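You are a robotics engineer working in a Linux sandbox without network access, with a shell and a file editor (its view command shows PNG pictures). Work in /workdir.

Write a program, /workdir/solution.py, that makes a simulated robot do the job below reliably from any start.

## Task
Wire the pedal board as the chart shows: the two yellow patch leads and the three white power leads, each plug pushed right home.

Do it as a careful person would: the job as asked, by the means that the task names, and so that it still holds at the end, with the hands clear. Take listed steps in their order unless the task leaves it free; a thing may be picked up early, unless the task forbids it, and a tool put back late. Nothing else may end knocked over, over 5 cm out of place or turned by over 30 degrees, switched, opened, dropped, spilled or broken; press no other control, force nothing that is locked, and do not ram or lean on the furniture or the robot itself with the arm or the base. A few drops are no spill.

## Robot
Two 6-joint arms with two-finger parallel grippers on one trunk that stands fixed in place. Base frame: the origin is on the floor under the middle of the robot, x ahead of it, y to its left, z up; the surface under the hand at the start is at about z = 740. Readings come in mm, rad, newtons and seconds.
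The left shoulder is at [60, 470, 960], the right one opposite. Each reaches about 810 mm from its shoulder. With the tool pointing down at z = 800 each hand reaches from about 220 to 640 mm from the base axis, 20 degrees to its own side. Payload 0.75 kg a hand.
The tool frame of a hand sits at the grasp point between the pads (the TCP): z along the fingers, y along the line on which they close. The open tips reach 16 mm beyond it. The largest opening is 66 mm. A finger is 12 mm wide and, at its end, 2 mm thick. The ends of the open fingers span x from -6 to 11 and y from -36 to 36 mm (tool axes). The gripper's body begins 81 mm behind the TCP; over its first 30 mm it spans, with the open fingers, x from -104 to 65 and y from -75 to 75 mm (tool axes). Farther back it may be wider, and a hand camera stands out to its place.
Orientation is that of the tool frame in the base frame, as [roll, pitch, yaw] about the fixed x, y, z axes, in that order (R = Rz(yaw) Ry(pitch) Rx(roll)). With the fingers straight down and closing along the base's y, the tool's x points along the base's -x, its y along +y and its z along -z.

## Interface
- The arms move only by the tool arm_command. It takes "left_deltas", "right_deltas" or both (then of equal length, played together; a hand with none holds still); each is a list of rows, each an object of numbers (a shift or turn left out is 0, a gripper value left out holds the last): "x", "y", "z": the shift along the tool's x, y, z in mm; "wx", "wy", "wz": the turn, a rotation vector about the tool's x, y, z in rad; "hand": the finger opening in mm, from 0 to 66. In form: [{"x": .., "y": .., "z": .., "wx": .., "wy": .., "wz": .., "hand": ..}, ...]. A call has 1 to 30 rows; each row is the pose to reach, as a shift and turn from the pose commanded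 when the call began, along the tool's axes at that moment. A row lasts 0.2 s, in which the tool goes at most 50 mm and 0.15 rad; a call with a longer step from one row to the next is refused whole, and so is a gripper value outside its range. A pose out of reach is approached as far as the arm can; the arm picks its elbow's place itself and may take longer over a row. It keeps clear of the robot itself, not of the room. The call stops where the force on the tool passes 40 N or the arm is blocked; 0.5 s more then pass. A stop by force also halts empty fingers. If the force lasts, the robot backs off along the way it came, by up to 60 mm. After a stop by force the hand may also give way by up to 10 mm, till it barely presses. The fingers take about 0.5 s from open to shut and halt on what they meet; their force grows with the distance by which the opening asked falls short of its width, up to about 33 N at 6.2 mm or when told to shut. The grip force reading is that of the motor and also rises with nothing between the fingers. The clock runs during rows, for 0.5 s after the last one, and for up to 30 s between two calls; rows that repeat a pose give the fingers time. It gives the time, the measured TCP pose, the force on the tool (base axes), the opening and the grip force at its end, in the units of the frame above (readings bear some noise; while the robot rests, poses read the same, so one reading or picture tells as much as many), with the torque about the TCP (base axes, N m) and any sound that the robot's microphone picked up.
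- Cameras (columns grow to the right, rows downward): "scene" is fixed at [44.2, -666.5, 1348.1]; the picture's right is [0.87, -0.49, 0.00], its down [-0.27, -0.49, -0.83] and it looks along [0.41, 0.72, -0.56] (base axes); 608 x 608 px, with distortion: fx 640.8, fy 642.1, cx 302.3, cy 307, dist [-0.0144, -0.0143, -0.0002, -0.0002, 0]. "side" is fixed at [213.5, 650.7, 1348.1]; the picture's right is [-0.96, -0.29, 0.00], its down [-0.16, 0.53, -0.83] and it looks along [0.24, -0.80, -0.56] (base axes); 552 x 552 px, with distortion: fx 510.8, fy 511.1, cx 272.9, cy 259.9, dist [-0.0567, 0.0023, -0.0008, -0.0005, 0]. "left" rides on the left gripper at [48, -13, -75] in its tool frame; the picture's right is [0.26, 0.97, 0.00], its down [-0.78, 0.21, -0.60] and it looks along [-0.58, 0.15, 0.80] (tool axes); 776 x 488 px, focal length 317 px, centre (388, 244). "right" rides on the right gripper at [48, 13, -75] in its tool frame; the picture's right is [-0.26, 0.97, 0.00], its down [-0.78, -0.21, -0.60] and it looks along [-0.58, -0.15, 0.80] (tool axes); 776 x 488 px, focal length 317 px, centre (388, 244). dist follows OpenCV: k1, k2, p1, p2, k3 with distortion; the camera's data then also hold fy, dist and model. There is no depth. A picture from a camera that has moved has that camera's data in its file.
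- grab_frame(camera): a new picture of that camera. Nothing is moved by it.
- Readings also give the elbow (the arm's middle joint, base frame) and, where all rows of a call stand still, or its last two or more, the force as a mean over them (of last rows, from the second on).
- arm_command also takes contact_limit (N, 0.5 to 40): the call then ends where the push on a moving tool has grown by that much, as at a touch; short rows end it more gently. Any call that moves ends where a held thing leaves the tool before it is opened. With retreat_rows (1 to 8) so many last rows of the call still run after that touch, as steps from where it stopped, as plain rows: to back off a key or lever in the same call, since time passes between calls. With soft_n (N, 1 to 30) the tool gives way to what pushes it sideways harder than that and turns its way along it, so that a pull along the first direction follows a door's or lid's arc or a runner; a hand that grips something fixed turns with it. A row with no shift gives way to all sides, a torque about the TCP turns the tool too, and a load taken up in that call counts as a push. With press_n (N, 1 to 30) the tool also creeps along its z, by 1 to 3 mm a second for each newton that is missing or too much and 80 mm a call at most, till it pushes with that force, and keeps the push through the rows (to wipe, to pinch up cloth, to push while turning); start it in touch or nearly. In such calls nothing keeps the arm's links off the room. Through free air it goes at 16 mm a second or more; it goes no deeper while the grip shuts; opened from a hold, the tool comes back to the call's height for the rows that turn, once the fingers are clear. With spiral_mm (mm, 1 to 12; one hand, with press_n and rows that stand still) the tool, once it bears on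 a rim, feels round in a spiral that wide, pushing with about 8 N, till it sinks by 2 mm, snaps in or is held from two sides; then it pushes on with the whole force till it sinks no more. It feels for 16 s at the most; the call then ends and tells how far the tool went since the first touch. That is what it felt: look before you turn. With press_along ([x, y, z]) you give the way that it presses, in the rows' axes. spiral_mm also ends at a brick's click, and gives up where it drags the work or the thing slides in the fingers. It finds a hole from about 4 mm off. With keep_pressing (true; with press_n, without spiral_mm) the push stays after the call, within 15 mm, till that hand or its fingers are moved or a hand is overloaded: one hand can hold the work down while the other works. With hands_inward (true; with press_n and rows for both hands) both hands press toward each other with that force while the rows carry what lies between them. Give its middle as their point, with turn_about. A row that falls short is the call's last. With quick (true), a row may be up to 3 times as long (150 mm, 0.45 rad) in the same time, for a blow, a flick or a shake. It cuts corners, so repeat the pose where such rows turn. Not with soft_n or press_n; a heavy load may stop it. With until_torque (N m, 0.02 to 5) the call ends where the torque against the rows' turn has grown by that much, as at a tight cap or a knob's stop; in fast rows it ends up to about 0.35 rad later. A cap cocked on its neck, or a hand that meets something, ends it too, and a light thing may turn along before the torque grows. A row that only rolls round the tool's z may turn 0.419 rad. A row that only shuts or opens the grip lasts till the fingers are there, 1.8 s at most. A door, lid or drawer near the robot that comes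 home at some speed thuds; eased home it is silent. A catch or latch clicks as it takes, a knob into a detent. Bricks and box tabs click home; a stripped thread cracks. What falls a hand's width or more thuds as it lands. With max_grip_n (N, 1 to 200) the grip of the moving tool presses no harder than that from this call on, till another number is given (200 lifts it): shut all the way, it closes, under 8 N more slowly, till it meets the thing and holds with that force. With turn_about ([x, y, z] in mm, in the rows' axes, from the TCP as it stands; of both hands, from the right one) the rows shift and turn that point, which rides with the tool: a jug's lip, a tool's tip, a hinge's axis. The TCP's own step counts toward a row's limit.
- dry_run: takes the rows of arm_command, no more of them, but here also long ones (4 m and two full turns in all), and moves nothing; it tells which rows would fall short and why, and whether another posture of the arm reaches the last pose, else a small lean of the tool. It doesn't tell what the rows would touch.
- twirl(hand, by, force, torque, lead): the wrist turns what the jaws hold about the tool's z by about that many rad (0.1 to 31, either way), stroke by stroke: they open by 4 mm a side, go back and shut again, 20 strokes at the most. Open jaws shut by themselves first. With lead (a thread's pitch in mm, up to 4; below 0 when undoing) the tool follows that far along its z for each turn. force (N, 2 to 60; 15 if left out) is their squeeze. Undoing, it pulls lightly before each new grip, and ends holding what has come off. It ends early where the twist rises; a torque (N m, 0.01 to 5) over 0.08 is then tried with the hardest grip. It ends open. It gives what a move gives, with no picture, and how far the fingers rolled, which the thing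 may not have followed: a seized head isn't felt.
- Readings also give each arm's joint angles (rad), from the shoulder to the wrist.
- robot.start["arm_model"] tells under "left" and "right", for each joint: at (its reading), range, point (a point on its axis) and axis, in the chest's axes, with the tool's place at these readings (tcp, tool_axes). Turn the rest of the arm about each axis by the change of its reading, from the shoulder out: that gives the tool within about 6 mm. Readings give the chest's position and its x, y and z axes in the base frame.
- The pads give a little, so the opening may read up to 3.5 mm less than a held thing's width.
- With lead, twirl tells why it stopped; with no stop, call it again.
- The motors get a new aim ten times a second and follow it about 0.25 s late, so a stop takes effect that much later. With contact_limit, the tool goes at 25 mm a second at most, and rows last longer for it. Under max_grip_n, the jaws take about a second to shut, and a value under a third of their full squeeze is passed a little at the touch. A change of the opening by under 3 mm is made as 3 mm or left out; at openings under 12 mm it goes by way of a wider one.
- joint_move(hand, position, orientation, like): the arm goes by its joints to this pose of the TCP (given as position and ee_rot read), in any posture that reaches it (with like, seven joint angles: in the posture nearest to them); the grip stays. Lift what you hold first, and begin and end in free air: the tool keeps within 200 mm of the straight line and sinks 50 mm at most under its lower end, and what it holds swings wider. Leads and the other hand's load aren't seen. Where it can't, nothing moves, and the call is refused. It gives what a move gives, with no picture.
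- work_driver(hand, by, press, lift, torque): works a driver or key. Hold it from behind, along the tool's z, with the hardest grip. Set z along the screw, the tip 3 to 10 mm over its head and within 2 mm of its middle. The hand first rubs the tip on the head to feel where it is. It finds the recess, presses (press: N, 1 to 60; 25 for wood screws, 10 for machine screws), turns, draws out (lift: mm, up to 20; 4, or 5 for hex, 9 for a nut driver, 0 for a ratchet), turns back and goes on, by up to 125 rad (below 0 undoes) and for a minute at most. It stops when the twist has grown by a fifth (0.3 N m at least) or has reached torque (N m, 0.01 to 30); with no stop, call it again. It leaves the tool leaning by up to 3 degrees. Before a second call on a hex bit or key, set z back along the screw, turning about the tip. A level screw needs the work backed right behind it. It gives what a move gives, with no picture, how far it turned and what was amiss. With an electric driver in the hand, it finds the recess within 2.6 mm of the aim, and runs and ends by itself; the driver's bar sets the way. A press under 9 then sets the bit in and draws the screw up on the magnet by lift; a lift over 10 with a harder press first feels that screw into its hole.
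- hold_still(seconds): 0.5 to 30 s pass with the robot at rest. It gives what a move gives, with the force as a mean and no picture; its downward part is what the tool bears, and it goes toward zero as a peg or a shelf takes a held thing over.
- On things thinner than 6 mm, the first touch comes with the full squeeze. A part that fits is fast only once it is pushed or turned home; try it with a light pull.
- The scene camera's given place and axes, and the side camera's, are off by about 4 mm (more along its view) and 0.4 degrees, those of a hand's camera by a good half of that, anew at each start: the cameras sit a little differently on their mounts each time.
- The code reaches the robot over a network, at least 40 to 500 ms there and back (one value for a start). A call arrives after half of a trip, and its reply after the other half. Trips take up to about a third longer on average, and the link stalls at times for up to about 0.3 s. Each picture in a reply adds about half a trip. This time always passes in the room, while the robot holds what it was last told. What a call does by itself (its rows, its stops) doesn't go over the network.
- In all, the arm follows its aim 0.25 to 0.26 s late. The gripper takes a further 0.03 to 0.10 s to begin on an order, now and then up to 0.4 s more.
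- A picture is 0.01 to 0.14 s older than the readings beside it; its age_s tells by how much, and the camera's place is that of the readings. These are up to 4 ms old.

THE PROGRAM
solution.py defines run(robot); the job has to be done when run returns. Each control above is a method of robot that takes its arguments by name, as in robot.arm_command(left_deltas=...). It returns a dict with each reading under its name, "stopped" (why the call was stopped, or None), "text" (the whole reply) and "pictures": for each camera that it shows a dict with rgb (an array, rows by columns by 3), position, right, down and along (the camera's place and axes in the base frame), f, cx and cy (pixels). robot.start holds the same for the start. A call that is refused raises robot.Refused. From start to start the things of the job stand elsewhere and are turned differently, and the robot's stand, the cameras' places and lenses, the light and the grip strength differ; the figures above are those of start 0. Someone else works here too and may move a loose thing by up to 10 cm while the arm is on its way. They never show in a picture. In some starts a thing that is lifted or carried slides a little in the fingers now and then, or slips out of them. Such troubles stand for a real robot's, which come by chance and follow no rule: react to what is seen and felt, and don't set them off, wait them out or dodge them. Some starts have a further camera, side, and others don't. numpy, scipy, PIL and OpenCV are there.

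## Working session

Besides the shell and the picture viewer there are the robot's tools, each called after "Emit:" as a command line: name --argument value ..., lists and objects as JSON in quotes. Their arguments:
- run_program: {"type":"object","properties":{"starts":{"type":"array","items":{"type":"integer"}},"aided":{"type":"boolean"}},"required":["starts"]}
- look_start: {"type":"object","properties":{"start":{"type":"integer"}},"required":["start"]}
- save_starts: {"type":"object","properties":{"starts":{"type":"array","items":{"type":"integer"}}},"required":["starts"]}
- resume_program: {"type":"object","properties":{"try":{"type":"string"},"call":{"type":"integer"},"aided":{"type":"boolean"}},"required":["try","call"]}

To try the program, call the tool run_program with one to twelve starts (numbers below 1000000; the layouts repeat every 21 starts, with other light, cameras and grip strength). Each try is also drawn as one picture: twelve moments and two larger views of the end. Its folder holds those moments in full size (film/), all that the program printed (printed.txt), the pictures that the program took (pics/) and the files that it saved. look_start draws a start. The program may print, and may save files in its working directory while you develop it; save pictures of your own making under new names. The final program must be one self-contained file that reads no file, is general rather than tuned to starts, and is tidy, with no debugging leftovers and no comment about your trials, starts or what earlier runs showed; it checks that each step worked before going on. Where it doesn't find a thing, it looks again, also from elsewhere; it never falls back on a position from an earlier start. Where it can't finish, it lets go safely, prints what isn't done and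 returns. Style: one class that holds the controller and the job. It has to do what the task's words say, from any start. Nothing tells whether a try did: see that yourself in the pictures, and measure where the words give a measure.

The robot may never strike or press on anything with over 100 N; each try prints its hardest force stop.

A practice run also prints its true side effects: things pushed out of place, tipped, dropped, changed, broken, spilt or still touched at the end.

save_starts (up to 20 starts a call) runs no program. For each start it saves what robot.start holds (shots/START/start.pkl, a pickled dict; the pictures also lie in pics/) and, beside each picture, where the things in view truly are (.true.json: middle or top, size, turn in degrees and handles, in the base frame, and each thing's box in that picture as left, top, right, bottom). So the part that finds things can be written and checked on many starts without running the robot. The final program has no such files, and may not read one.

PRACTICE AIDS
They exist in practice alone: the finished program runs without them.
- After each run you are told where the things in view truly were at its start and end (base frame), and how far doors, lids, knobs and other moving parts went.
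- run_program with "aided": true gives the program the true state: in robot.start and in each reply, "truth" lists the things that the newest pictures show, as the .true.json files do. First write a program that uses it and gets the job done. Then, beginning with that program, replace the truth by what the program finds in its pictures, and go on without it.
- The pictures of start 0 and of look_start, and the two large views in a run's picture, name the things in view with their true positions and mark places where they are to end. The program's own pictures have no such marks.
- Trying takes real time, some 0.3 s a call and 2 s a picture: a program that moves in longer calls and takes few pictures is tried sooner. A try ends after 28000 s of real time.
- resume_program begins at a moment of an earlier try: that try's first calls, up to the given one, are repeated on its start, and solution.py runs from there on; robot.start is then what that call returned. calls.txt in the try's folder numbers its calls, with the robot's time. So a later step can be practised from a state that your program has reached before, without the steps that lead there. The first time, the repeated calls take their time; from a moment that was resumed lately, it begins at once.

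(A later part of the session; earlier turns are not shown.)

```bash
cd /workdir && sed -n 1,480p job.py
```

```text
"""Wires the pedal board: finds the leads with the hand cameras and pushes every plug home."""
from itertools import permutations, product
from types import SimpleNamespace

import cv2
import numpy as np
from numpy.linalg import inv, norm
from scipy.optimize import linear_sum_assignment
from scipy.spatial.distance import cdist
from scipy.spatial.transform import Rotation

HANDS = ('left', 'right')
SIDE = {'left': 1, 'right': -1}
JOINTS = [0, 1, 3, 4, 5, 6]
EX, EY, EZ = np.eye(3)
STIFFNESS = np.array([65, 400, 330, 100, 150, 30.])  # N m a rad
UPPER_ARM, FOREARM, WRIST, CRANK = 305.9, 300., 200., .1974

# Board frame: origin in the middle of the row of sockets, x into the board, y left, z up (mm).
TOP, TABLE = 24.6, -46.0
AHEAD = np.array([530., 40, 786])  # the board's place is estimated as an offset from this point of the base frame
BOXES = {'FUZZ': (195, 38.5, (200, 45, 40), ('IN', '9 V', 'OUT')),
         'POWER': (65, 58, (50, 50, 52), ('9 V', '12 V', '18 V')),
         'CHORUS': (-65, 65, (60, 150, 70), ('IN', '18 V', 'OUT')),
         'DELAY': (-195, 51, (45, 90, 185), ('IN', '12 V', 'OUT'))}
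LABELS = {'IN': (11.5, 1.23, .1), '9 V': (18.3, 1.23, -.2), 'OUT': (26.1, 1.045, .4),
          '12 V': (25.3, 1.045, .2), '18 V': (25.3, 1.045, .2)}
SCALE = 3.0
GRIPPER = np.array([[x, y * side, z, 1] for x, y, z in ((-104, 75, -81), (65, 75, -81), (65, 75, -111), (22, 45, -40),
                                                        (-20, 45, -40), (0, 15, 16)) for side in (-1, 1)])
VIEWS = [(-145, 200), (-145, 70), (-145, -70), (-145, -200), (-100, -270), (-90, -135), (-90, 0), (-90, 135),
         (-100, 270), (-210, 160), (-210, 0), (-210, -160)]
TILTS = np.radians([0, 10, 20, 30, 40, 50])
CARRYING = [.2, .1, 0, 0, 0, .2]
ROLLS = np.radians([0, -10, 10, -20, 20, -30, 30])
AIMS = [(0, 0), (0, 0), (0, 2), (0, -2), (2, 0), (-2, 0), (2, 2), (-2, -2), (-2, 2), (2, -2)]
WIRING = {'yellow': [('FUZZ OUT', 'CHORUS IN'), ('CHORUS OUT', 'DELAY IN')],
          'white': [('FUZZ 9 V', 'POWER 9 V'), ('POWER 12 V', 'DELAY 12 V'), ('POWER 18 V', 'CHORUS 18 V')]}
SOCKETS = {f'{name} {label}': box[0] + 40. - 40 * k for name, box in BOXES.items() for k, label in enumerate(box[3])}

# Plug frame: origin in the middle of the body's front face, x toward the tip.
BODY = {'white': 25.9, 'yellow': 26.3}
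ROUNDING = {'white': (.7, .4), 'yellow': (1., .5)}
RADIUS = {'white': 5.5, 'yellow': 7.0}
TIP = {'white': 9.0, 'yellow': 30.0}
CABLE = {'white': 335., 'yellow': 310.}
SLEEVE_END = 41.
SITES = {0: 0, 10: 2.5, -10: 2.5, -19: 5, -38: 2000}  # places along a plug to pinch it at, and their cost
RELAY, SHIFT, CRAMPED = 4., .3, 3000.
STEPS, PATIENCE = 55, 6
STILL, LOST = 3., 80.
SEEN = .5
FLUSH = {'white': .2, 'yellow': .6}
PROBE = {'white': 16, 'yellow': 13}

# Layout of the estimated state: board pose, then for each arm the lasting and the passing
# errors of its joint readings and the error of its camera mount.
BOARD = np.arange(4)
LASTING = {'left': np.arange(4, 10), 'right': np.arange(22, 28)}
PASSING = {h: i + 6 for h, i in LASTING.items()}
MOUNT = {h: i + 12 for h, i in LASTING.items()}


def frame(turn=np.eye(3), place=(0, 0, 0)):
    pose = np.eye(4)
    pose[:3, :3], pose[:3, 3] = turn, place
    return pose


def rot(vector):
    return cv2.Rodrigues(np.asarray(vector, float))[0]


def twist(start, end):
    """Shift and rotation vector from one pose to another, in the axes that both are given in."""
    return np.r_[end[:3, 3] - start[:3, 3], Rotation.from_matrix(end[:3, :3] @ start[:3, :3].T).as_rotvec()]


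def moved(pose, step):
    return frame(rot(step[3:]) @ pose[:3, :3], pose[:3, 3] + step[:3])


def unit(vectors):
    return vectors / (norm(vectors, axis=-1, keepdims=True) + 1e-9)


def shifted(pose, x=0., y=0., z=0.):
    return frame(pose[:3, :3], pose[:3, 3] + [x, y, z])


class Setback(Exception):
    """A step did not work; it may be tried again."""


class PedalBoardWirer:
    def __init__(self, robot):
        self.robot = robot
        self.chest = frame(place=robot.start['chest position'])
        self.landmarks = self.draw_landmarks()
        self.state = np.zeros(40)
        spread = np.r_[300, 300, 5, .3, np.tile(np.r_[[.02] * 3, [.04] * 3, [.001] * 6, [2] * 3, [.005] * 3], 2)]
        self.cov = np.diag(spread ** 2)
        self.plugs, self.arms, self.snapped = [], {}, False
        for hand in HANDS:
            model = {k: np.array(v, float) for k, v in robot.start['arm_model'][hand].items()}
            self.arms[hand] = arm = SimpleNamespace(
                axes=unit(model['axis'][JOINTS]), points=model['point'][JOINTS], zero=model['at'][JOINTS],
                limits=model['range'][JOINTS].T,
                tool=frame(Rotation.from_matrix(model['tool_axes'].T).as_matrix(), model['tcp']),
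                plug=None, hold=None, source=None, tilt=0., roll=0.,
                matches=0, sighted=False, fixed=False, anchored=False,
                lag=np.array([[-2.5, -31, -14.5, -4.5, -1.5, -5], [1.5, -5, -3.5, 1.5, 3.5, 2.5]]) / 1000)
        self.note(robot.start)
        for hand, arm in self.arms.items():
            arm.command, arm.aim = self.read_pose(hand), arm.q
            arm.mount = inv(arm.command) @ self.given_pose(robot.start['pictures'][hand])

    # ---------------------------------------------------------------- kinematics

    def note(self, reading):
        """Keep a reply; the finely read position sharpens the coarsely read joint angles."""
        self.reading = reading
        self.snapped |= 'snap' in str(reading.get('heard'))
        if 'pop' in str(reading.get('heard')):
            self.doubt_seats()
        for hand, arm in self.arms.items():
            q = np.array(reading[hand + '_joint angles'])[JOINTS]
            pose, jac = self.chain(hand, q)
            arm.q = q + jac[:3].T @ np.linalg.solve(jac[:3] @ jac[:3].T + 4e3 * np.eye(3),
                                                    reading[hand + '_position'] - pose[:3, 3])

    def read_pose(self, hand):
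        turn = Rotation.from_euler('xyz', self.reading[hand + '_ee_rot']).as_matrix()
        return frame(turn, self.reading[hand + '_position'])

    @staticmethod
    def given_pose(picture):
        axes = np.array([picture['right'], picture['down'], picture['along']]).T
        return frame(Rotation.from_matrix(axes).as_matrix(), picture['position'])

    def chain(self, hand, q):
        """Tool pose and Jacobian in the base frame."""
        arm, pose, axes, points = self.arms[hand], self.chest, [], []
        for axis, point, angle in zip(arm.axes, arm.points, q - arm.zero):
            axes.append(pose[:3, :3] @ axis)
            points.append(pose[:3, :3] @ point + pose[:3, 3])
            turn = rot(axis * angle)
            pose = pose @ frame(turn, point - turn @ point)
        pose = pose @ arm.tool
        return pose, np.c_[np.cross(axes, pose[:3, 3] - np.array(points)), axes].T

    def inverse(self, hand, pose, q):
        weight = np.r_[1, 1, 1, 200, 200, 200]
        for _ in range(30):
            here, jac = self.chain(hand, q)
            miss, jac = twist(here, pose) * weight, jac * weight[:, None]
            if norm(miss) < .03:
                break
            step = np.linalg.solve(jac.T @ jac + 30 * np.eye(6), jac.T @ miss)
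            q = np.clip(q + step / max(1, abs(step).max() / .4), *self.arms[hand].limits)
        return q, norm(miss)

    def posture(self, hand, pose):
        """Joint angles, elbow up, for this pose of the board frame; the arm is stretched if it is too far off."""
        pose, side = self.board() @ pose, SIDE[hand]
        reach = pose[:3, 3] - WRIST * pose[:3, 2] - self.chest[:3, 3] - self.arms[hand].points[1]
        swing, slope = np.arctan2(reach[1], reach[0]), np.arccos(reach[2] / norm(reach))
        far = min(norm(reach), UPPER_ARM + FOREARM - 1)
        upper = slope - np.arccos((UPPER_ARM ** 2 + far ** 2 - FOREARM ** 2) / (2 * UPPER_ARM * far)) - CRANK
        fore = slope + np.arccos((FOREARM ** 2 + far ** 2 - UPPER_ARM ** 2) / (2 * FOREARM * far))
        wrist = (rot(swing * EZ) @ rot(fore * EY)).T @ pose[:3, :3]
        roll, spin = np.arctan2(wrist[1, 2], wrist[0, 2]), np.arctan2(wrist[2, 1], -wrist[2, 0])
        spin += 2 * np.pi * round((swing - np.arctan2(-pose[0, 1], pose[1, 1]) - roll - spin) / (2 * np.pi))
        return np.array([-side * swing, upper, fore - upper, -side * roll, np.arccos(wrist[2, 2]), -side * spin])

    def board(self, state=None):
        state = self.state if state is None else state
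        return frame(rot(state[3] * EZ), AHEAD + state[:3])

    def tool(self, hand, state=None):
        """Best estimate of the true tool pose in the board frame."""
        state = self.state if state is None else state
        q = self.arms[hand].q + state[LASTING[hand]] + state[PASSING[hand]]
        return inv(self.board(state)) @ self.chain(hand, q)[0]

    def mount(self, hand, state=None):
        return moved(self.arms[hand].mount, (self.state if state is None else state)[MOUNT[hand]])

    def camera(self, hand, state=None):
        return self.tool(hand, state) @ self.mount(hand, state)

    @staticmethod
    def posed(place, tilt):
        """Tool pose with the fingers leaning forward by tilt from straight down (rad)."""
        return frame(rot(-tilt * EY) @ np.diag([-1., 1, -1]), place)

    # ---------------------------------------------------------------- motion

    def play(self, hand, poses, opening=None):
        """Command these poses of the base frame in turn; False if the robot stopped short."""
        arm, path = self.arms[hand], []
        for last, pose in zip([arm.command] + poses, poses):
            step = twist(last, pose)
            count = int(max(norm(step[:3]) / 48, norm(step[3:]) / .14)) + 1
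            path += [moved(last, step * (k + 1) / count) for k in range(count)]
        for first in range(0, len(path), 30):
            rows = []
            for pose in path[first:first + 30]:
                step = twist(np.eye(4), inv(arm.command) @ pose)
                rows.append(dict(zip(('x', 'y', 'z', 'wx', 'wy', 'wz'), map(float, step))))
                if opening is not None:
                    rows[-1]['hand'] = float(opening)
            before = arm.q
            self.note(self.robot.arm_command(**{hand + '_deltas': rows}))
            self.age(hand, abs(arm.q - before))
            arm.command = pose
            if self.reading['stopped'] or 'out of reach' in self.reading['text']:
                self.guess_command(hand)
                return False
        return True

    def guess_command(self, hand):
        """After a stop the commanded pose is unknown; take it to be where the arm rests."""
        arm = self.arms[hand]
        arm.aim, arm.anchored = arm.q + arm.lag.mean(0), False
        arm.command = self.chain(hand, arm.aim)[0]

    def anchor(self, hand):
        """Command an absolute pose, so that the relative commands start from a known one; else withdraw the arm."""
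        arm = self.arms[hand]
        goal = shifted(self.read_pose(hand), z=15)
        try:
            self.note(self.robot.joint_move(hand=hand, position=list(map(float, goal[:3, 3])),
                                            orientation=list(self.reading[hand + '_ee_rot']),
                                            like=list(self.reading[hand + '_joint angles'])))
        except self.robot.Refused:
            return self.park(hand)
        arm.command, arm.aim, arm.anchored = goal, self.inverse(hand, goal, arm.q)[0], True

    def age(self, hand, travel):
        """Widen the estimate after a move."""
        lasting, passing = LASTING[hand], PASSING[hand]
        keep = np.exp(-travel / .05) * .9
        self.state[passing] *= keep
        self.cov[passing] *= keep[:, None]
        self.cov[:, passing] *= keep
        self.cov[passing, passing] += .0007 ** 2 * (1 - keep ** 2)
        self.cov[lasting, lasting] += .002 ** 2 * travel

    def go(self, hand, *goals, opening=None, stride=25., insist=False):
        """Move the true tool in straight lines through these poses of the board frame."""
        arm = self.arms[hand]
        if not arm.anchored:
            self.guess_command(hand)
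        error = self.state[LASTING[hand]] + self.state[PASSING[hand]]
        q = held = start = arm.q
        here, poses, aim, way = self.tool(hand), [], arm.aim, np.zeros(6)
        for goal in goals:
            step = twist(here, goal)
            count = int(max(norm(step[:3]) / stride, norm(step[3:]) / min(.1, stride / 200))) + 1
            for k in range(1, count + 1):
                q = self.inverse(hand, self.board() @ moved(here, step * k / count), q + error)[0] - error
                due = abs(q - held) > .0012
                way = np.where(due, np.sign(q - held), way)
                held = np.where(due, q, held)
                aim = np.where(way != 0, q + np.where(way > 0, arm.lag[1], arm.lag[0]), aim)
                poses.append(self.chain(hand, aim)[0])
            here = goal
        arm.aim = aim
        if not self.play(hand, poses + poses[-1:], opening):
            raise Setback(self.reading['stopped'] or 'the arm cannot follow')
        if norm(twist(self.tool(hand), here)[:3]) > 25:
            raise Setback('the arm did not get there')
        lag = self.inverse(hand, arm.command, arm.q)[0] - arm.q
        for j in np.flatnonzero((insist | (abs(arm.q - start) > .004)) & (way != 0) & arm.anchored):
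            side = int(way[j] > 0)
            arm.lag[side, j] += .4 * np.clip(lag[j] - arm.lag[side, j], -.008, .008)

    def settle(self, hand, goal, tolerance, tries):
        """Go to the goal until the tool is within this tolerance ahead, aside and up; gives the miss."""
        arm, way = self.arms[hand], rot(np.arctan2(-goal[0, 1], goal[1, 1]) * EZ)
        lag = arm.lag.copy()
        for _ in range(tries):
            self.go(hand, goal, stride=6, insist=True)
            miss = (self.tool(hand) - goal)[:3, 3] @ way
            if (abs(miss) < tolerance).all():
                break
        if miss[2] > 2.5:
            arm.lag = lag
        return miss

    def grip(self, hand, opening, rows=2):
        return self.play(hand, [self.arms[hand].command] * rows, opening)

    # ---------------------------------------------------------------- estimation

    @staticmethod
    def project(camera, points, lens=np.array([317.2, 387.5, 243.5])):
        seen = (points - camera[:3, 3]) @ camera[:3, :3]
        return lens[0] * seen[..., :2] / np.maximum(seen[..., 2:], 1) + lens[1:]

    @staticmethod
    def refine(misses, prior, cov, guess, free, sigma, gate):
        """Robust iterated Kalman update; misses(x) has a row (px) for each measured point."""
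        x, info = guess.copy(), inv(cov)
        for k in range(9):
            miss = misses(x)
            if k % 3 == 0:
                jac = np.zeros(miss.shape + x.shape)
                for i in free:
                    jac[..., i] = (misses(x + 1e-5 * np.eye(len(x))[i]) - miss) / 1e-5
            weight = 1 / (sigma * (1 + (norm(miss, axis=1) / max(.8, gate * .6 ** k)) ** 2)) ** 2
            weighted = (jac * weight[:, None, None]).reshape(-1, len(x)).T
            normal = weighted @ jac.reshape(-1, len(x)) + info
            x = x - np.linalg.solve(normal, weighted @ miss.ravel() + info @ (x - prior))
        cov = inv(normal)
        return x, (cov + cov.T) / 2, norm(misses(x), axis=1)

    # ---------------------------------------------------------------- seeing the board

    @staticmethod
    def draw_word(text, width, height, stroke):
        parts = []
        for letter in text:
            glyph = np.zeros((120, 140), np.uint8)
            cv2.putText(glyph, letter, (15, 100), cv2.FONT_HERSHEY_SIMPLEX, 3.2, 255, stroke, cv2.LINE_AA)
            if letter == '1':
                cv2.line(glyph, (33, 98), (68, 98), 255, stroke - 2)
            x, y, w, h = cv2.boundingRect(glyph)
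            parts.append(cv2.resize(glyph[y:y + h, x:x + w], (w, 80)) if w else np.zeros((80, 20), np.uint8))
            parts.append(np.zeros((80, 9), np.uint8))
        size = round(width * SCALE), round(height * SCALE)
        word = cv2.resize(np.hstack(parts[:-1]), size, interpolation=cv2.INTER_AREA)
        return np.pad(word, int(2 * SCALE)).astype(np.float32)

    @staticmethod
    def draw_socket(jack, on_colour):
        size = int(19 * SCALE)
        y, x = (np.mgrid[:size * 4, :size * 4] + .5) / 4 / SCALE - size / SCALE / 2
        r = np.hypot(x, y)
        if jack:
            face = (np.maximum(abs(y), abs(y) / 2 + abs(x) * .866) < 6.85) * (r > 3.7) - .1 * (r < 3.7)
        else:
            face = (abs(r - 3.65) < .35) - .1 * on_colour * (r < 6.2)
        return cv2.resize(face.astype(np.float32) * 255, (size, size), interpolation=cv2.INTER_AREA)

    def draw_landmarks(self):
        """The print on the boxes as (middle, direction of the print's down, picture)."""
        marks = []
        for name, (middle, width, _, labels) in BOXES.items():
            marks.append((np.array([36.3, middle - .3, TOP]), -EX, self.draw_word(name, width, 20.8, 25)))
            for k, label in enumerate(labels):
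                y, (width, grown, shift) = middle + 40 - 40 * k, LABELS[label]
                on_top = self.draw_word(label, width * grown, 8.7 * grown + .4, 12)
                marks += [(np.array([10.7, y - shift, TOP]), -EX, on_top),
                          (np.array([0, y - shift, 15.8]), -EZ, self.draw_word(label, width, 8.7, 12)),
                          (y * EY, -EZ, self.draw_socket('V' not in label, name != 'POWER'))]
        return marks

    @staticmethod
    def rectify(image, camera, middle, right, down, size, scale, lens=np.array([317.2, 387.5, 243.5])):
        """Square-on view of a patch of a plane, at scale px a mm."""
        matrix = np.array([[lens[0], 0, lens[1]], [0, lens[0], lens[2]], [0, 0, 1]])
        corner = middle - (right * (size[0] - 1) + down * (size[1] - 1)) / 2 / scale
        warp = matrix @ camera[:3, :3].T @ np.c_[right / scale, down / scale, corner - camera[:3, 3]]
        return cv2.warpPerspective(image, warp, size, flags=cv2.INTER_LINEAR | cv2.WARP_INVERSE_MAP)

    @staticmethod
    def peak(before, at, after):
        return np.clip((before - after) / 2 / np.minimum(before - 2 * at + after, -1e-9), -1, 1)

    def match_landmarks(self, grey, camera, reach):
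        """Rows of x, y, z, column, row for the landmarks found within reach (mm) of their expected place."""
        found, pad = [], int(reach * SCALE)
        for middle, down, template in self.landmarks:
            h, w = template.shape
            half = np.array([[1, 1], [1, -1], [-1, 1], [-1, -1]]) * [w / SCALE / 2 - 1, h / SCALE / 2 - 1]
            corners = self.project(camera, middle + half @ np.array([EY, down]))
            sight = camera[:3, 3] - middle
            facing = np.cross(EY, down) @ unit(sight)
            if facing < .2 or (corners < 0).any() or (corners >= grey.shape[::-1]).any():
                continue
            patch = self.rectify(grey, camera, middle, -EY, down, (w + 2 * pad, h + 2 * pad), SCALE)
            blur = .7 * norm(sight) / 317.2 * SCALE
            soft = cv2.GaussianBlur(template, (0, 0), blur, sigmaY=blur / max(facing, .3))
            score = cv2.matchTemplate(patch, soft, cv2.TM_CCOEFF_NORMED)
            _, best, _, (x, y) = cv2.minMaxLoc(score)
            if best > .6 and 0 < x < 2 * pad and 0 < y < 2 * pad and patch[y:y + h, x:x + w].std() > 3:
                dx, dy = x + self.peak(*score[y, x - 1:x + 2]) - pad, y + self.peak(*score[y - 1:y + 2, x]) - pad
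                found.append(np.r_[middle, self.project(camera, middle + (dy * down - dx * EY) / SCALE)])
        return np.array(found)

    def track(self, hand, rgb, reaches, guess):
        """Fit the state to the print on the boxes; gives the number of good matches, state and covariance."""
        grey, free = rgb.min(2).astype(np.float32), np.r_[BOARD, LASTING[hand], PASSING[hand], MOUNT[hand]]
        for reach in reaches:
            found = self.match_landmarks(grey, self.camera(hand, guess), reach)
            if len(found) < 2:
                return 0, self.state, self.cov
            guess, cov, miss = self.refine(lambda x: self.project(self.camera(hand, x), found[:, :3]) - found[:, 3:],
                                           self.state, self.cov, guess, free, .35, 3 * reach)
        return int((miss < 1).sum()), guess, cov

    def draw_box(self, name, scale):
        middle, _, colour, _ = BOXES[name]
        top = np.full((int(62 * SCALE), int(130 * SCALE), 3), 45, np.float32)
        top[:, int(7 * SCALE):int(123 * SCALE)] = colour
        for place, _, word in self.landmarks:
            if place[2] == TOP and abs(place[1] - middle) < 60:
                h, w = word.shape
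                row, column = int((62 - place[0]) * SCALE - h / 2), int((middle - place[1] + 65) * SCALE - w / 2)
                patch = top[row:row + h, column:column + w]
                patch += (235 - patch) * word[..., None] / 255
        small = cv2.resize(top, None, fx=scale / SCALE, fy=scale / SCALE, interpolation=cv2.INTER_AREA)
        return cv2.GaussianBlur(small, (0, 0), 1)

    def search_board(self, hand, rgb):
        """Look for the tops of the boxes anywhere on the table and track the likeliest places."""
        scale, size, middle, places = .5, (500, 200), AHEAD + [40, -40, TOP], []
        camera, image = self.board() @ self.camera(hand), cv2.GaussianBlur(rgb, (0, 0), 1).astype(np.float32)
        boxes = {name: self.draw_box(name, scale) for name in BOXES}
        for yaw in np.radians(np.arange(-20, 21, 5)):
            turn = rot(yaw * EZ)
            view = self.rectify(image, camera, middle, -turn @ EY, -turn @ EX, size, scale)
            for name, box in boxes.items():
                _, score, _, (x, y) = cv2.minMaxLoc(cv2.matchTemplate(view, box, cv2.TM_CCOEFF_NORMED))
                offset = np.array([y + (box.shape[0] - size[1]) / 2, x + (box.shape[1] - size[0]) / 2, 0]) / scale
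                origin = middle - turn @ (offset + [31, BOXES[name][0], TOP])
                places.append((score, np.r_[origin - AHEAD, yaw, self.state[4:]]))
        best = 0, self.state, self.cov
        for _, guess in sorted(places, key=lambda place: -place[0])[:5]:
            best = max(best, self.track(hand, rgb, (10, 6, 3, 2), guess), key=lambda fit: fit[0])
            if best[0] >= 14:
                break
        return best

    def doubt_board(self, shift):
        self.cov[BOARD, BOARD] += np.array([shift, shift, 0, shift / 200]) ** 2

    def find_board(self, hand, rgb):
        """Search the whole picture for the board, which may have been moved."""
        before, cov, arm = self.board(), self.cov.copy(), self.arms[hand]
        if arm.sighted:
            self.doubt_board(60)
        count, state, spread = self.search_board(hand, rgb)
        if count < 7:
            self.cov = cov
            return False
        self.state, self.cov, arm.sighted = state, spread, True
        change = inv(self.board()) @ before
        for plug in self.loose():
            plug.pose = np.r_[(change @ np.r_[plug.pose[:3], 1])[:3], plug.pose[3] + np.arcsin(change[1, 0]), 0]
        return True

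    def look(self, hand, expected=0):
        """Take a picture and let the board in it correct the estimate; under so many landmarks, search for it."""
        arm, rgb = self.arms[hand], self.robot.grab_frame(camera=hand)['pictures'][hand]['rgb']
        for reaches in ((5, 2), (9, 4, 2))[expected > 0:]:
            arm.matches, state, cov = self.track(hand, rgb, reaches, self.state)
            if arm.matches > 1:
                break
        arm.fixed = arm.matches >= max(2, expected) and arm.sighted
        if arm.fixed:
            self.state, self.cov = state, cov
        elif expected:
            arm.fixed = self.find_board(hand, rgb)
        return rgb

    # ---------------------------------------------------------------- seeing fingers and plugs

    def find_edges(self, image, points, normals, reach, floor):
        """For each point, the nearby place along its normal where the image falls most steeply."""
        steps = np.arange(-reach - 1, reach + 1.01, .5)
        where = (points[:, None] + normals[:, None] * steps[:, None]).astype(np.float32)
        values = cv2.remap(image, where[..., 0], where[..., 1], cv2.INTER_LINEAR, borderMode=cv2.BORDER_REPLICATE)
        fall, steps = values[:, :-2] - values[:, 2:], steps[1:-1]
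        k = np.argmax((fall * np.exp(-.5 * (steps / reach) ** 2))[:, 1:-1], 1) + 1
        before, at, after = (fall[np.arange(len(k)), k + d] for d in (-1, 0, 1))
        return points + normals * (steps[k] + .5 * self.peak(before, at, after))[:, None], at > floor
```

```bash
cd /workdir && cp job.py old/job_v14.py && sed -n 480,920p job.py
```

```text
    def fit_outline(self, outline, image, floor, prior, cov, free, reaches, sigma):
        """Fit outline(x), image points and their outward normals, to the edges of a bright thing."""
        x, spread, good = prior, cov, np.zeros(1, bool)
        for reach in reaches:
            points, normals = outline(x)
            edges, good = self.find_edges(image, points, normals, reach, floor)
            if good.sum() < 8:
                return prior, cov, 0.
            x, spread, miss = self.refine(lambda y: ((outline(y)[0] - edges) * normals).sum(1, keepdims=True)[good],
                                          prior, cov, x, free, sigma, 2 * reach)
        return x, spread, (miss < .9).sum() / len(good)

    def fit_fingers(self, hand, rgb):
        """Correct the camera's mount by the outline of the fingertips."""
        corners = np.array([[-11.3, 2.6, -12], [-1.5, 0, 16], [8.3, 0, 16], [8.3, 2.6, 16], [12.4, 10.9, -4]])
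        corners[:, 1] += .505 * self.reading[hand + '_grip_width']
        edges = [(corners[a] * [1, side, 1], (corners[a + 1] - corners[a]) * [1, side, 1], side, t)
                 for side in (-1, 1) for a in (0, 1, 3) for t in np.linspace(.1, .9, 8 if a == 1 else 14)]
        start, along, side, t = map(np.array, zip(*edges))
        points = start + along * t[:, None]

        def outline(x):
            camera = self.mount(hand, x)
            seen = self.project(camera, points)
            tangent = unit(self.project(camera, points + .01 * along) - seen)
            return seen, tangent[:, ::-1] * [1, -1] * side[:, None]

        image = cv2.GaussianBlur(-np.sqrt(rgb.max(2).astype(np.float32)), (0, 0), .8)
        state, cov, share = self.fit_outline(outline, image, .4, self.state, self.cov, MOUNT[hand],
                                             (16, 16, 10, 5, 3, 2), 1.5)
        if share > .5:
            self.state, self.cov = state, cov
        return share

    @staticmethod
    def plug_colour(rgb, kind):
        """Picture that is bright where the colour is that of such a plug."""
        red, green, blue = cv2.split(rgb.astype(np.float32))
        warm = np.minimum(red, green)
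        return cv2.GaussianBlur(np.minimum(warm, blue) if kind == 'white' else warm - blue, (0, 0), .6)

    def plug_outline(self, camera, kind, front, axis, grown=0.):
        """Image points round a plug's body and their outward normals; front and axis may be stacks."""
        front, axis = front[..., None, :], axis[..., None, :]
        across = unit(np.cross(axis, camera[:3, 3] - front))
        near = np.cross(across, axis)
        s = np.linspace(0, BODY[kind], 14)[1:-1, None]
        angle = np.radians([12, 24, 36, 48, 132, 144, 156, 168])[:, None]
        parts = [(front - s * axis + side * RADIUS[kind] * across, axis + 0 * s) for side in (-1, 1)]
        for end, angles in ((1, np.r_[angle, np.radians([[66], [82], [98], [114]])]), (-1, angle)):
            rounding = ROUNDING[kind][end < 0]
            middle = front - axis * (rounding if end > 0 else BODY[kind] - rounding)
            bulge = -near * np.sign(((camera[:3, 3] - middle) * axis).sum(-1, keepdims=True) * end)
            parts.append((middle + (RADIUS[kind] - rounding) * (np.cos(angles) * across + np.sin(angles) * bulge),
                          np.cos(angles) * bulge - np.sin(angles) * across))
        points, along = (np.concatenate(part, -2) for part in zip(*parts))
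        seen = self.project(camera, points)
        normals = unit(self.project(camera, points + .01 * along) - seen)[..., ::-1] * [1, -1]
        outward = ((seen - self.project(camera, front - BODY[kind] / 2 * axis)) * normals).sum(-1, keepdims=True)
        normals *= np.sign(outward)
        local = (points - camera[:3, 3]) @ camera[:3, :3]
        slant = np.hypot(1, (normals * local[..., :2] / local[..., 2:]).sum(-1, keepdims=True))
        margin = np.repeat([0, *ROUNDING[kind]], [24, 12, 8])[:, None] + grown
        return seen + normals * margin * 317.2 / local[..., 2:] * slant, normals

    @staticmethod
    def heading(yaw, pitch=0.):
        return np.stack([np.cos(yaw) * np.cos(pitch), np.sin(yaw) * np.cos(pitch), np.sin(pitch) + 0 * yaw], -1)

    def fit_plug(self, camera, image, kind, guess, spread, reaches):
        """Fit x, y, z, yaw and pitch of a plug; gives them and the share of the outline that was seen."""
        prior = np.r_[guess, 0.]

        def outline(x):
            seen, normals = self.plug_outline(camera, kind, x[:3], self.heading(x[3], x[4]))
            return seen + normals * x[5], normals

        x, _, share = self.fit_outline(outline, image, 10, prior, np.diag(np.r_[spread, .3] ** 2), range(6),
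                                       reaches, .5)
        return x[:5], share

    def find_plugs(self, camera, image, kind):
        """Plugs of this kind that lie on the table before the board."""
        def mean(points):
            where = points.astype(np.float32)
            return cv2.remap(image, where[..., 0], where[..., 1], cv2.INTER_LINEAR, borderValue=np.nan).mean(1)

        def on_axis(front, axis, first, last):
            return mean(self.project(camera, front[:, None] + axis[:, None] * np.linspace(first, last, 8)[:, None]))

        level = TABLE + RADIUS[kind]
        middle, size = np.array([-180, 0, level]), (900, 350)
        view = self.rectify(image, camera, middle, -EY, -EX, size, 1.)
        view = cv2.morphologyEx(view, cv2.MORPH_TOPHAT, np.ones((29, 29), np.uint8))
        thick = cv2.erode(view, cv2.getStructuringElement(cv2.MORPH_ELLIPSE, (7, 7)))
        thick = cv2.GaussianBlur(thick, (0, 0), 3)
        rows, columns = np.nonzero((thick > 12) & (thick == cv2.dilate(thick, np.ones((11, 11), np.uint8))))
        plugs = []
        for k in np.argsort(-thick[rows, columns])[:24]:
            centre = middle + [(size[1] - 1) / 2 - rows[k], (size[0] - 1) / 2 - columns[k], 0]
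            yaw, slide = (a.ravel() for a in np.meshgrid(np.radians(np.arange(0, 360, 8)), np.arange(4, 24, 3.)))
            axis = self.heading(yaw)
            front = centre + axis * slide[:, None]
            inside, outside = (mean(self.plug_outline(camera, kind, front, axis, grown)[0]) for grown in (-2, 2.5))
            rear, ahead = on_axis(front, axis, -30, -42), on_axis(front, axis, 3, 15)
            score = np.nan_to_num(inside - outside + .3 * (rear - ahead))
            best = np.argmax(score)
            if score[best] < 60:
                continue
            pose, share = self.fit_plug(camera, image, kind, np.r_[front[best], yaw[best], 0],
                                        [3, 3, .3, .15, .01], (4, 2))
            body, sleeve, pin = (on_axis(pose[None, :3], self.heading(pose[None, 3]), *part)[0]
                                 for part in ((-22, -5), (-33, -40), (6, 13)))
            if share > .6 and sleeve > max(.55 * body, pin) and pose[0] < -2:
                plugs.append(SimpleNamespace(kind=kind, pose=pose, share=share, score=score[best]))
        return plugs

    def see_seated(self, camera, image, plug):
        """Measure how far a plug stands out of its socket, if it is there and in plain view."""
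        for out in np.arange(0, TIP[plug.kind], 7):
            pose, share = self.fit_plug(camera, image, plug.kind, self.home(plug) - [out, 0, 0, 0, 0],
                                        [3, .5, .3, .02, .02], (6, 4, 2))
            if share > (.75 if plug.seated and plug.gap is None else .9):
                plug.seated, plug.pose, plug.slack = True, self.home(plug), STILL
                plug.gap = FLUSH[plug.kind] - pose[0]
                return

    def distinct(self, plugs):
        kept = []
        for plug in sorted(plugs, key=lambda plug: -plug.score * plug.share):
            if all(norm(self.plug_middle(plug.pose) - self.plug_middle(other.pose)) > 10 for other in kept):
                kept.append(plug)
        return kept

    def plug_middle(self, pose):
        return pose[:3] - 13 * self.heading(pose[3], pose[4])

    @staticmethod
    def plug_frame(pose):
        return frame(rot(pose[3] * EZ) @ rot(-pose[4] * EY), pose[:3])

    # ---------------------------------------------------------------- planning

    def strain(self, hand, pose):
        """How awkward this pose of the board frame is for the arm; infinite if it is of no use."""
        q, corners = self.posture(hand, pose) - self.state[LASTING[hand]], GRIPPER @ pose.T
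        hits = ((corners[:, 0] > -3) & (corners[:, 2] < 45) & (abs(corners[:, 1]) < 280)).any()
        if hits or corners[:6, 2].min() < TABLE + 5:
            return np.inf
        if q[1] > 1.17 or q[2] < .42 or abs(q[3]) > 2.2 or q[4] < .24 or abs(q[5]) > 2.9:
            return np.inf
        excess = np.maximum(0, [q[1] - 1.05, .9 - q[2], q[3], .5 - q[4]])
        return excess ** 2 @ [60, 4, .5, 12]

    def reachable(self, hand, pose):
        """The pose, drawn toward the arm's shoulder as far as needed."""
        shoulder = (inv(self.board()) @ self.chest @ np.r_[self.arms[hand].points[1], 1])[:3]
        step = 15 * unit((shoulder - pose[:3, 3]) * [1, 1, 0])
        for _ in range(25):
            if self.strain(hand, pose) < 1.2:
                break
            pose = shifted(pose, *step)
        return pose

    def grasp_pose(self, kind, pose, tilt, up=0., roll=0., ahead=0.):
        """Tool pose round the plug's body, with the fingertips level with its underside."""
        back = max(14, 14 + 16 * np.sin(tilt) - 8.3 * np.cos(tilt)) - ahead
        rise = 16 * np.cos(tilt) + 8.3 * np.sin(tilt) - RADIUS[kind] + up
        return self.plug_frame(pose) @ frame(rot(roll * EX)) @ self.posed([-back, 0, rise], tilt)

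    def cramped(self, pose):
        """Whether the fingers, which widen toward the hand, would bear on a seated plug in this tool pose."""
        points = [(x, plug.pose[1], 0, 1) for plug in self.plugs if plug.seated for x in range(-32, 0, 5)]
        x, y, z, _ = inv(pose) @ np.reshape(points, (-1, 4)).T
        return ((z < 16) & (abs(x - 1) < 16 - .27 * z) & (abs(y) < 26 - .42 * z)).any()

    def grasp_costs(self, kind, pose, ahead=0.):
        """Strain for each hand (rows) and tilt (columns) of holding a plug in this pose."""
        poses = [self.grasp_pose(kind, pose, tilt, ahead=ahead) for tilt in TILTS]
        strains = np.array([[self.strain(hand, grasp) for grasp in poses] for hand in HANDS])
        return strains + [CRAMPED * self.cramped(grasp) for grasp in poses]

    @staticmethod
    def cheapest(costs):
        """The hand and the tilt with the least of these costs."""
        if np.isinf(costs.min()):
            raise Setback('the plug is out of reach')
        side, k = np.unravel_index(costs.argmin(), costs.shape)
        return HANDS[side], TILTS[k]

    def seat_costs(self, hand, kind, socket, tilt):
        """Strain for each roll about the plug's axis of pushing it into this socket."""
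        seat = np.array([0, SOCKETS[socket], 0, 0, 0])
        poses = [self.grasp_pose(kind, seat, tilt, 0, roll) for roll in ROLLS]
        low = [max(0, -(GRIPPER[:6] @ pose[2]).min()) for pose in poses]
        return np.array([2 * self.strain(hand, pose) for pose in poses]) + abs(ROLLS) + np.array(low) / 30

    def socket_costs(self, kind, socket):
        costs = [[self.seat_costs(hand, kind, socket, tilt).min() for tilt in TILTS] for hand in HANDS]
        return costs + np.array([np.inf, 2, .6, .1, 0, .5])

    def loose(self, kind=None):
        return [plug for plug in self.plugs if not plug.seated and kind in (None, plug.kind)]

    def pair(self, kind, found):
        """The likeliest leads among these plugs, each with its left plug first, and the worst mismatch."""
        def mismatch(a, b):
            gap = b.pose[:3] - a.pose[:3]
            return abs(norm(gap) - 48) + abs(gap @ self.heading(a.pose[3])) + 50 * (1 - np.cos(a.pose[3] - b.pose[3]))

        plugs = [plug for plug in found if plug.kind == kind and plug.share > .75][:8]
        table = {(i, k): mismatch(plugs[i], plugs[k]) for i, k in permutations(range(len(plugs)), 2)}
        ways = [list(zip(order[::2], order[1::2])) for order in permutations(range(len(plugs)), 2 * len(WIRING[kind]))]
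        if not ways:
            return None, np.inf
        best = min(ways, key=lambda way: sum(map(table.get, way)))
        leads = [sorted((plugs[i], plugs[k]), key=lambda plug: -plug.pose[1]) for i, k in best]
        return leads, max(map(table.get, best))

    def assign(self, kind, leads):
        """Give each lead the sockets that are easiest for it."""
        sockets = {name: self.socket_costs(kind, name) for pair in WIRING[kind] for name in pair}
        grasps = {id(plug): self.grasp_costs(kind, plug.pose) for lead in leads for plug in lead}

        def effort(lead, pair):
            ways = [abs(plug.pose[1] - SOCKETS[name]) for plug, name in zip(lead, pair)]
            return min(ways) / 50 + max(ways) / 200 + sum(
                min((grasps[id(plug)] + sockets[name]).min(), sockets[name].min() + RELAY, 10)
                for plug, name in zip(lead, pair))

        for lead, pair in zip(leads, min(permutations(WIRING[kind]), key=lambda pairs: sum(map(effort, leads, pairs)))):
            for plug, partner, name in zip(lead, lead[::-1], pair):
                plug.partner, plug.socket, plug.seated, plug.gap = partner, name, False, None
                plug.firm, plug.pushed, plug.slack = False, False, STILL
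                plug.turns = plug.fails = plug.slides = 0
                self.plugs.append(plug)

    def course(self, kind, first, last):
        """Likely course in plan of a lead whose plugs have these poses."""
        ways = self.heading(np.array([first[3], last[3]]))[:, :2]
        rears = np.array([first[:2], last[:2]]) - SLEEVE_END * ways
        leaning = unit(ways + .7 * ways[::-1] * [[first[2] == 0], [last[2] == 0]])
        chord = rears[0] - rears[1]
        pulls = rears - .62 * np.sqrt(max(CABLE[kind] ** 2 - chord @ chord, 100)) * leaning
        across = unit(chord - chord @ unit(leaning.sum(0)) * unit(leaning.sum(0)))
        pulls += np.outer([.5, -.5], across) * (105 - (pulls[0] - pulls[1]) @ across)
        t = np.linspace(0, 1, 40)[:, None]
        cable = (1 - t) ** 3 * rears[0] + 3 * t * (1 - t) * ((1 - t) * pulls[0] + t * pulls[1]) + t ** 3 * rears[1]
        return np.r_[np.linspace(first[:2], rears[0], 5), cable, np.linspace(rears[1], last[:2], 5)]

    def crowding(self, points, pose):
        """How much these points of a lead are in the way of grasping and lifting a plug; 1 is right over it."""
        body, pin = (norm(points - (pose[:3] + ahead * self.heading(pose[3]))[:2], axis=-1).min(-1)
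                     for ahead in (-13, 12))
        return np.maximum(np.maximum(0, 1 - body / 45) ** 2, .5 * np.maximum(0, 1 - pin / 35) ** 2)

    @staticmethod
    def home(plug):
        return np.array([0, SOCKETS[plug.socket], 0, 0, 0])

    @staticmethod
    def trailed(plug, pose, other):
        """Likely pose of a loose plug once its partner has been carried home from the other pose."""
        side = np.sign(SOCKETS[plug.partner.socket] - SOCKETS[plug.socket])
        ahead, aside = -other[0], side * (SOCKETS[plug.partner.socket] - other[1])
        close = np.clip((110 - norm(pose[:2] - other[:2])) / 60, 0, 1)
        pushed, pulled = close * max(0, ahead - 45) * np.exp(-max(0, aside) / 40), max(0, aside - 120)
        shift = .54 * pushed - .05 * pulled, side * (.08 * pulled - .72 * pushed - 3), 0
        return np.r_[pose[:3] + shift, side * np.radians(11 - .38 * ahead - .17 * aside) + .27 * np.sin(pose[3]), 0]

    def hindrance(self, plug, pose, other, courses):
        """Trouble to expect in wiring a plug from this pose, for each lead (rows) and each set of its seated ends."""
        seated, near = np.array([[0, 0], [1, 0], [0, 1], [1, 1]]), norm(courses - pose[:2], axis=-1)
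        bodies = np.stack([near[..., :5].min(-1), near[..., -5:].min(-1)], -1)
        blocked = (np.clip(3 - bodies / 15, 0, 1.5) * seated).sum(-1)
        own = self.course(plug.kind, pose, other)[:25]
        apart = cdist(courses.reshape(-1, 2), own).reshape(len(courses), 4, -1).min(-1)
        dragged = np.maximum(0, 1 - apart / 20) * norm(pose[:2] - self.home(plug)[:2]) / [1000, 1000, 1000, 2000]
        cover = self.crowding(courses, pose)
        taut = .5 * (norm(courses[..., 0, :] - courses[..., -1, :], axis=-1) / CABLE['white']) ** 4 * [0, 0, 0, 1]
        weights = [.4 if plug.kind == 'yellow' else .7, 1, 1, 1]
        return blocked + cover ** 2 + (cover + dragged) * weights + taut + [0, .03, .03, 0]

    def forecast(self, poses):
        """For each plug, the least trouble to expect in all if the wiring goes on with it from these poses.

        The yellow leads come first, unless one of their plugs cannot be wired while the white ones lie about."""
        count = len(self.plugs)
        homes, table = [self.home(plug) for plug in self.plugs], np.zeros((count, 2, count // 2, 4))
        later = [poses[i] if plug.seated or plug.partner.seated else self.trailed(plug, poses[i], poses[i ^ 1])
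                 for i, plug in enumerate(self.plugs)]
        courses = np.array([[self.course(self.plugs[i].kind, *ends) for ends in (
            poses[i:i + 2], (homes[i], later[i + 1]), (later[i], homes[i + 1]), homes[i:i + 2])]
            for i in range(0, count, 2)])
        for (i, plug), second in product(enumerate(self.plugs), (0, 1)):
            pose, other = (later[i], homes[i ^ 1]) if second else (poses[i], poses[i ^ 1])
            doubt = (pose - poses[i]) * [1, 1, 0, 0, 0]
            table[i, second] = np.max([self.hindrance(plug, pose + doubt * t, other, courses)
                                       for t in ((-.8, -.3, .3) if second else (0,))], 0)
            apart = np.sign(homes[i ^ 1][1] - homes[i][1]) * (other[1] - pose[1])
            table[i, second, i // 2] = .05 * second + max(0, 1 - apart / (90 if second else 40)) ** 2
        sets, bits = np.arange(2 ** count)[:, None], np.arange(count)
        done = sets >> bits & 1
        costs = sum(table[bits, done[:, bits ^ 1], lead, sets >> 2 * lead & 3] for lead in range(count // 2))
        awaited = [plug.kind == 'yellow' and plug.turns < PATIENCE for plug in self.plugs]
        barred = done | np.outer(~done[:, awaited].all(1), [plug.kind == 'white' for plug in self.plugs])
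        least = np.zeros(len(sets))
        for _ in bits:
            totals = np.where(barred, np.inf, costs + least[sets | 1 << bits])
            least = np.r_[totals[:-1].min(1), 0]
        now = sum(plug.seated << i for i, plug in enumerate(self.plugs))
        return totals[now], costs[now]

    def next_move(self):
        """The plug to take next and, if it had better be shifted out of the others' way first, where to."""
        poses = [plug.pose for plug in self.plugs]
        totals, costs = self.forecast(poses)
        first = np.argmin(totals + [plug.fails // 3 + 5 * (plug.slack > STILL) for plug in self.plugs])
        best = totals.min(), self.plugs[first], None
        fresh = [i for i, plug in enumerate(self.plugs) if not plug.seated and plug.turns < 2 and plug.slack <= STILL]
        for i, both, x, y in product(fresh, (False, True), (0, -45, 40), (-70, -40, 0, 40, 70)):
            group = [i, i ^ 1][:1 + both]
            price = sum(SHIFT + costs[k] for k in group)
            if price > best[0] or both and (i ^ 1 not in fresh or (poses[i][1] - poses[i ^ 1][1]) * (y or 1) < 0):
                continue
            trial = [np.r_[pose[0] + x, pose[1] + y, TABLE + RADIUS[plug.kind], .8 * np.sin(pose[3]) + y / 300, 0]
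                     if k in group else pose for k, (plug, pose) in enumerate(zip(self.plugs, poses))]
            kind, spot = self.plugs[i].kind, trial[i]
            if abs(spot[1]) < 285 and -170 < spot[0] < -TIP[kind] - 35 and self.grasp_costs(kind, spot).min() < 1:
                total = price + self.forecast(trial)[0].min()
                best = min(best, (total, self.plugs[i], spot), key=lambda move: move[0])
        return best[1:]

    def staging(self, plug, grasps, sockets):
        """Where to lay a plug that no arm can take to its socket at once; gives that pose and the costs."""
        points = np.vstack([self.course(other.kind, other.pose, other.partner.pose) for other in self.plugs
                            if other is not plug and other.partner is not plug])
        spots = []
        for x in (-70, -100, -130, -160):
            for y in np.arange(-260, 261, 15.):
                span = y - plug.partner.pose[1]
                pose = np.array([x, y, TABLE + RADIUS[plug.kind], np.radians(np.clip(.28 * span, -60, 60)), 0])
                cost = (abs(y - plug.pose[1]) + abs(y - SOCKETS[plug.socket]) - x / 2) / 200
                spots.append((cost + 6 * self.crowding(points, pose) + max(0, abs(span) - 220) / 20, pose))
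        best = np.inf, None, None
        for cost, pose in sorted(spots, key=lambda spot: spot[0]):
            if cost < best[0]:
                there = self.grasp_costs(plug.kind, pose)
                carry = grasps + there + CARRYING
                best = min(best, (cost + carry.min() + (there + sockets).min(), pose, carry), key=lambda b: b[0])
        return best[1:]

    @staticmethod
    def in_the_way(kind, points, along, aside=0., margin=0.):
        """How many of these points, given along and across a plug, fingers would meet that come down at this place."""
        return (abs(points - [along - 15, aside]) < np.array([10, RADIUS[kind] + 8]) + margin).all(1).sum()

    @staticmethod
    def over_pin(kind, points, along=0., aside=0., margin=0.):
        """How many of these points lie over the pin of a plug at this place, which would pick their lead up."""
        half = TIP[kind] / 2 - 1
        return (abs(points - [along + half, aside]) < np.array([half, 2.5]) + margin).all(1).sum()

    def overhung(self, plug, aside):
        """Whether a loose plug lies under a seated one, or at most so far aside."""
        beside = any(abs(other.pose[1] - plug.pose[1]) < aside for other in self.plugs if other.seated)
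        return beside and not plug.seated and plug.pose[0] > -60

    def way_out(self, plug, points):
        """Where along its length to pinch a plug that is hemmed in, the pose to slide it to and the strains.

        From under a seated plug it goes straight back; if it is itself out of reach, it is drawn by its cable."""
        kind, ways = plug.kind, []
        for ahead, along, aside in product(SITES, (-45, -25, 0, 25, 45), (-25, 0, 25)):
            if along < 0 or (along or aside) and ahead > -SLEEVE_END / 2:
                pose = plug.pose + np.r_[rot(plug.pose[3] * EZ) @ [along, aside, 0], 0, 0]
                strains = self.grasp_costs(kind, plug.pose, ahead) + self.grasp_costs(kind, pose, ahead) + TILTS
                swept = sum(self.in_the_way(kind, points, ahead + t * along, t * aside) for t in (0, 0, 0, .33, .67))
                left = sum(count(kind, points, along + 3, aside, margin)
                           for count in (self.in_the_way, self.over_pin) for margin in (2, 8)) / 2
                edge = max(0, pose[0] + TIP[kind] + 18, -170 - pose[0], abs(pose[1]) - 285)
                sideways = abs(pose[1] - plug.pose[1]) * self.overhung(plug, 35)
                stuck = 50 * (self.grasp_costs(kind, pose).min() >= CRAMPED)
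                effort = SITES[ahead] + np.hypot(along, aside) / 10 + strains.min() + stuck
                ways.append((swept + left + 5 * edge + 20 * sideways + effort, ahead, pose, strains))
        return min(ways, key=lambda way: way[0])[1:]

    # ---------------------------------------------------------------- moving about

    def park(self, hand, aside=400, height=980):
        home = inv(self.board()) @ self.posed([330, aside * SIDE[hand], height], 0)
        if norm(home[:3, 3] - self.tool(hand)[:3, 3]) > 60:
            self.sweep(hand, home, 90)

    def travel(self, hand, goal, level, opening=None, stride=40.):
        """Sweep to the goal with the other arm out of the way."""
        other = HANDS[hand == 'left']
        ends = [(self.board() @ pose)[1, 3] for pose in (self.tool(hand), goal)]
        if min(SIDE[hand] * (y - self.read_pose(other)[1, 3]) for y in ends) < 300:
            self.park(other)
        self.sweep(hand, goal, level, opening, stride)

    def sweep(self, hand, goal, level, opening=None, stride=45.):
        """Go up to this level at least, across and down to the goal.

        The tool turns as it would with evenly moving joints, which keeps the wrist from straightening."""
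        start, end = (shifted(pose, z=max(0, level - pose[2, 3])) for pose in (self.tool(hand), goal))
        first, last = self.posture(hand, start), self.posture(hand, end)
        path = [start]
        for t in np.linspace(0, 1, int(abs(last - first)[3:].max() / .2) + 2)[1:-1]:
            turn = (inv(self.board()) @ self.chain(hand, first + (last - first) * t)[0])[:3, :3]
            path.append(frame(turn, start[:3, 3] + (end[:3, 3] - start[:3, 3]) * t))
        self.go(hand, *path, end, goal, opening=opening, stride=stride)

    def press(self, hand, mouth, force, lead=0.):
        """Square the held plug up on this point of the face and load the joints to push with this force (N).

        The first joint is weak; past its limit the socket's wall takes a sideways share instead."""
        arm, plug, board = self.arms[hand], self.held(hand), self.board()
        error, inside = self.state[LASTING[hand]] + self.state[PASSING[hand]], TIP[arm.plug.kind] - plug[0, 3]
        goal = board @ frame(rot(arm.roll * EX), mouth + (plug[0, 3] + lead) * EX) @ inv(arm.hold)
        q = self.inverse(hand, goal, arm.q + error)[0] - error
        jac, lever = self.chain(hand, q)[1], goal[:3, :3] @ (arm.hold[:3] @ [inside / 2, 0, 0, 1])
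        ahead, aside = (jac.T @ np.r_[way, np.cross(lever, way)] / 1000 / STIFFNESS for way in board[:3, :2].T)
        limit = min(.12, 78 / norm(jac[:3, 0]))
        load = force * ahead - aside * (force * ahead[0] - np.clip(force * ahead[0], -limit, limit)) / aside[0]
        way = np.linalg.solve(jac, np.r_[board[:3, 0], 0, 0, 0])
        lag = np.r_[np.where(way > 0, arm.lag[1], arm.lag[0])[:3], arm.lag.mean(0)[3:]]
        aim, arm.aim = arm.aim, q + lag + load
        if not self.play(hand, [self.chain(hand, aim + (arm.aim - aim) * t)[0] for t in (.5, 1, 1)]):
            raise Setback(self.reading['stopped'] or 'the arm cannot follow')

    # ---------------------------------------------------------------- finding the work

    def prepare(self):
        """Calibrate both cameras on the fingers and on the board."""
        for hand, arm in self.arms.items():
            for x, y in ((None, None), (380, 130), (340, 230), (330, 60), (420, 200)):
                if x is not None and not arm.sighted:
                    self.travel(hand, inv(self.board()) @ self.posed([x, y * SIDE[hand], 990], 0), 150)
```

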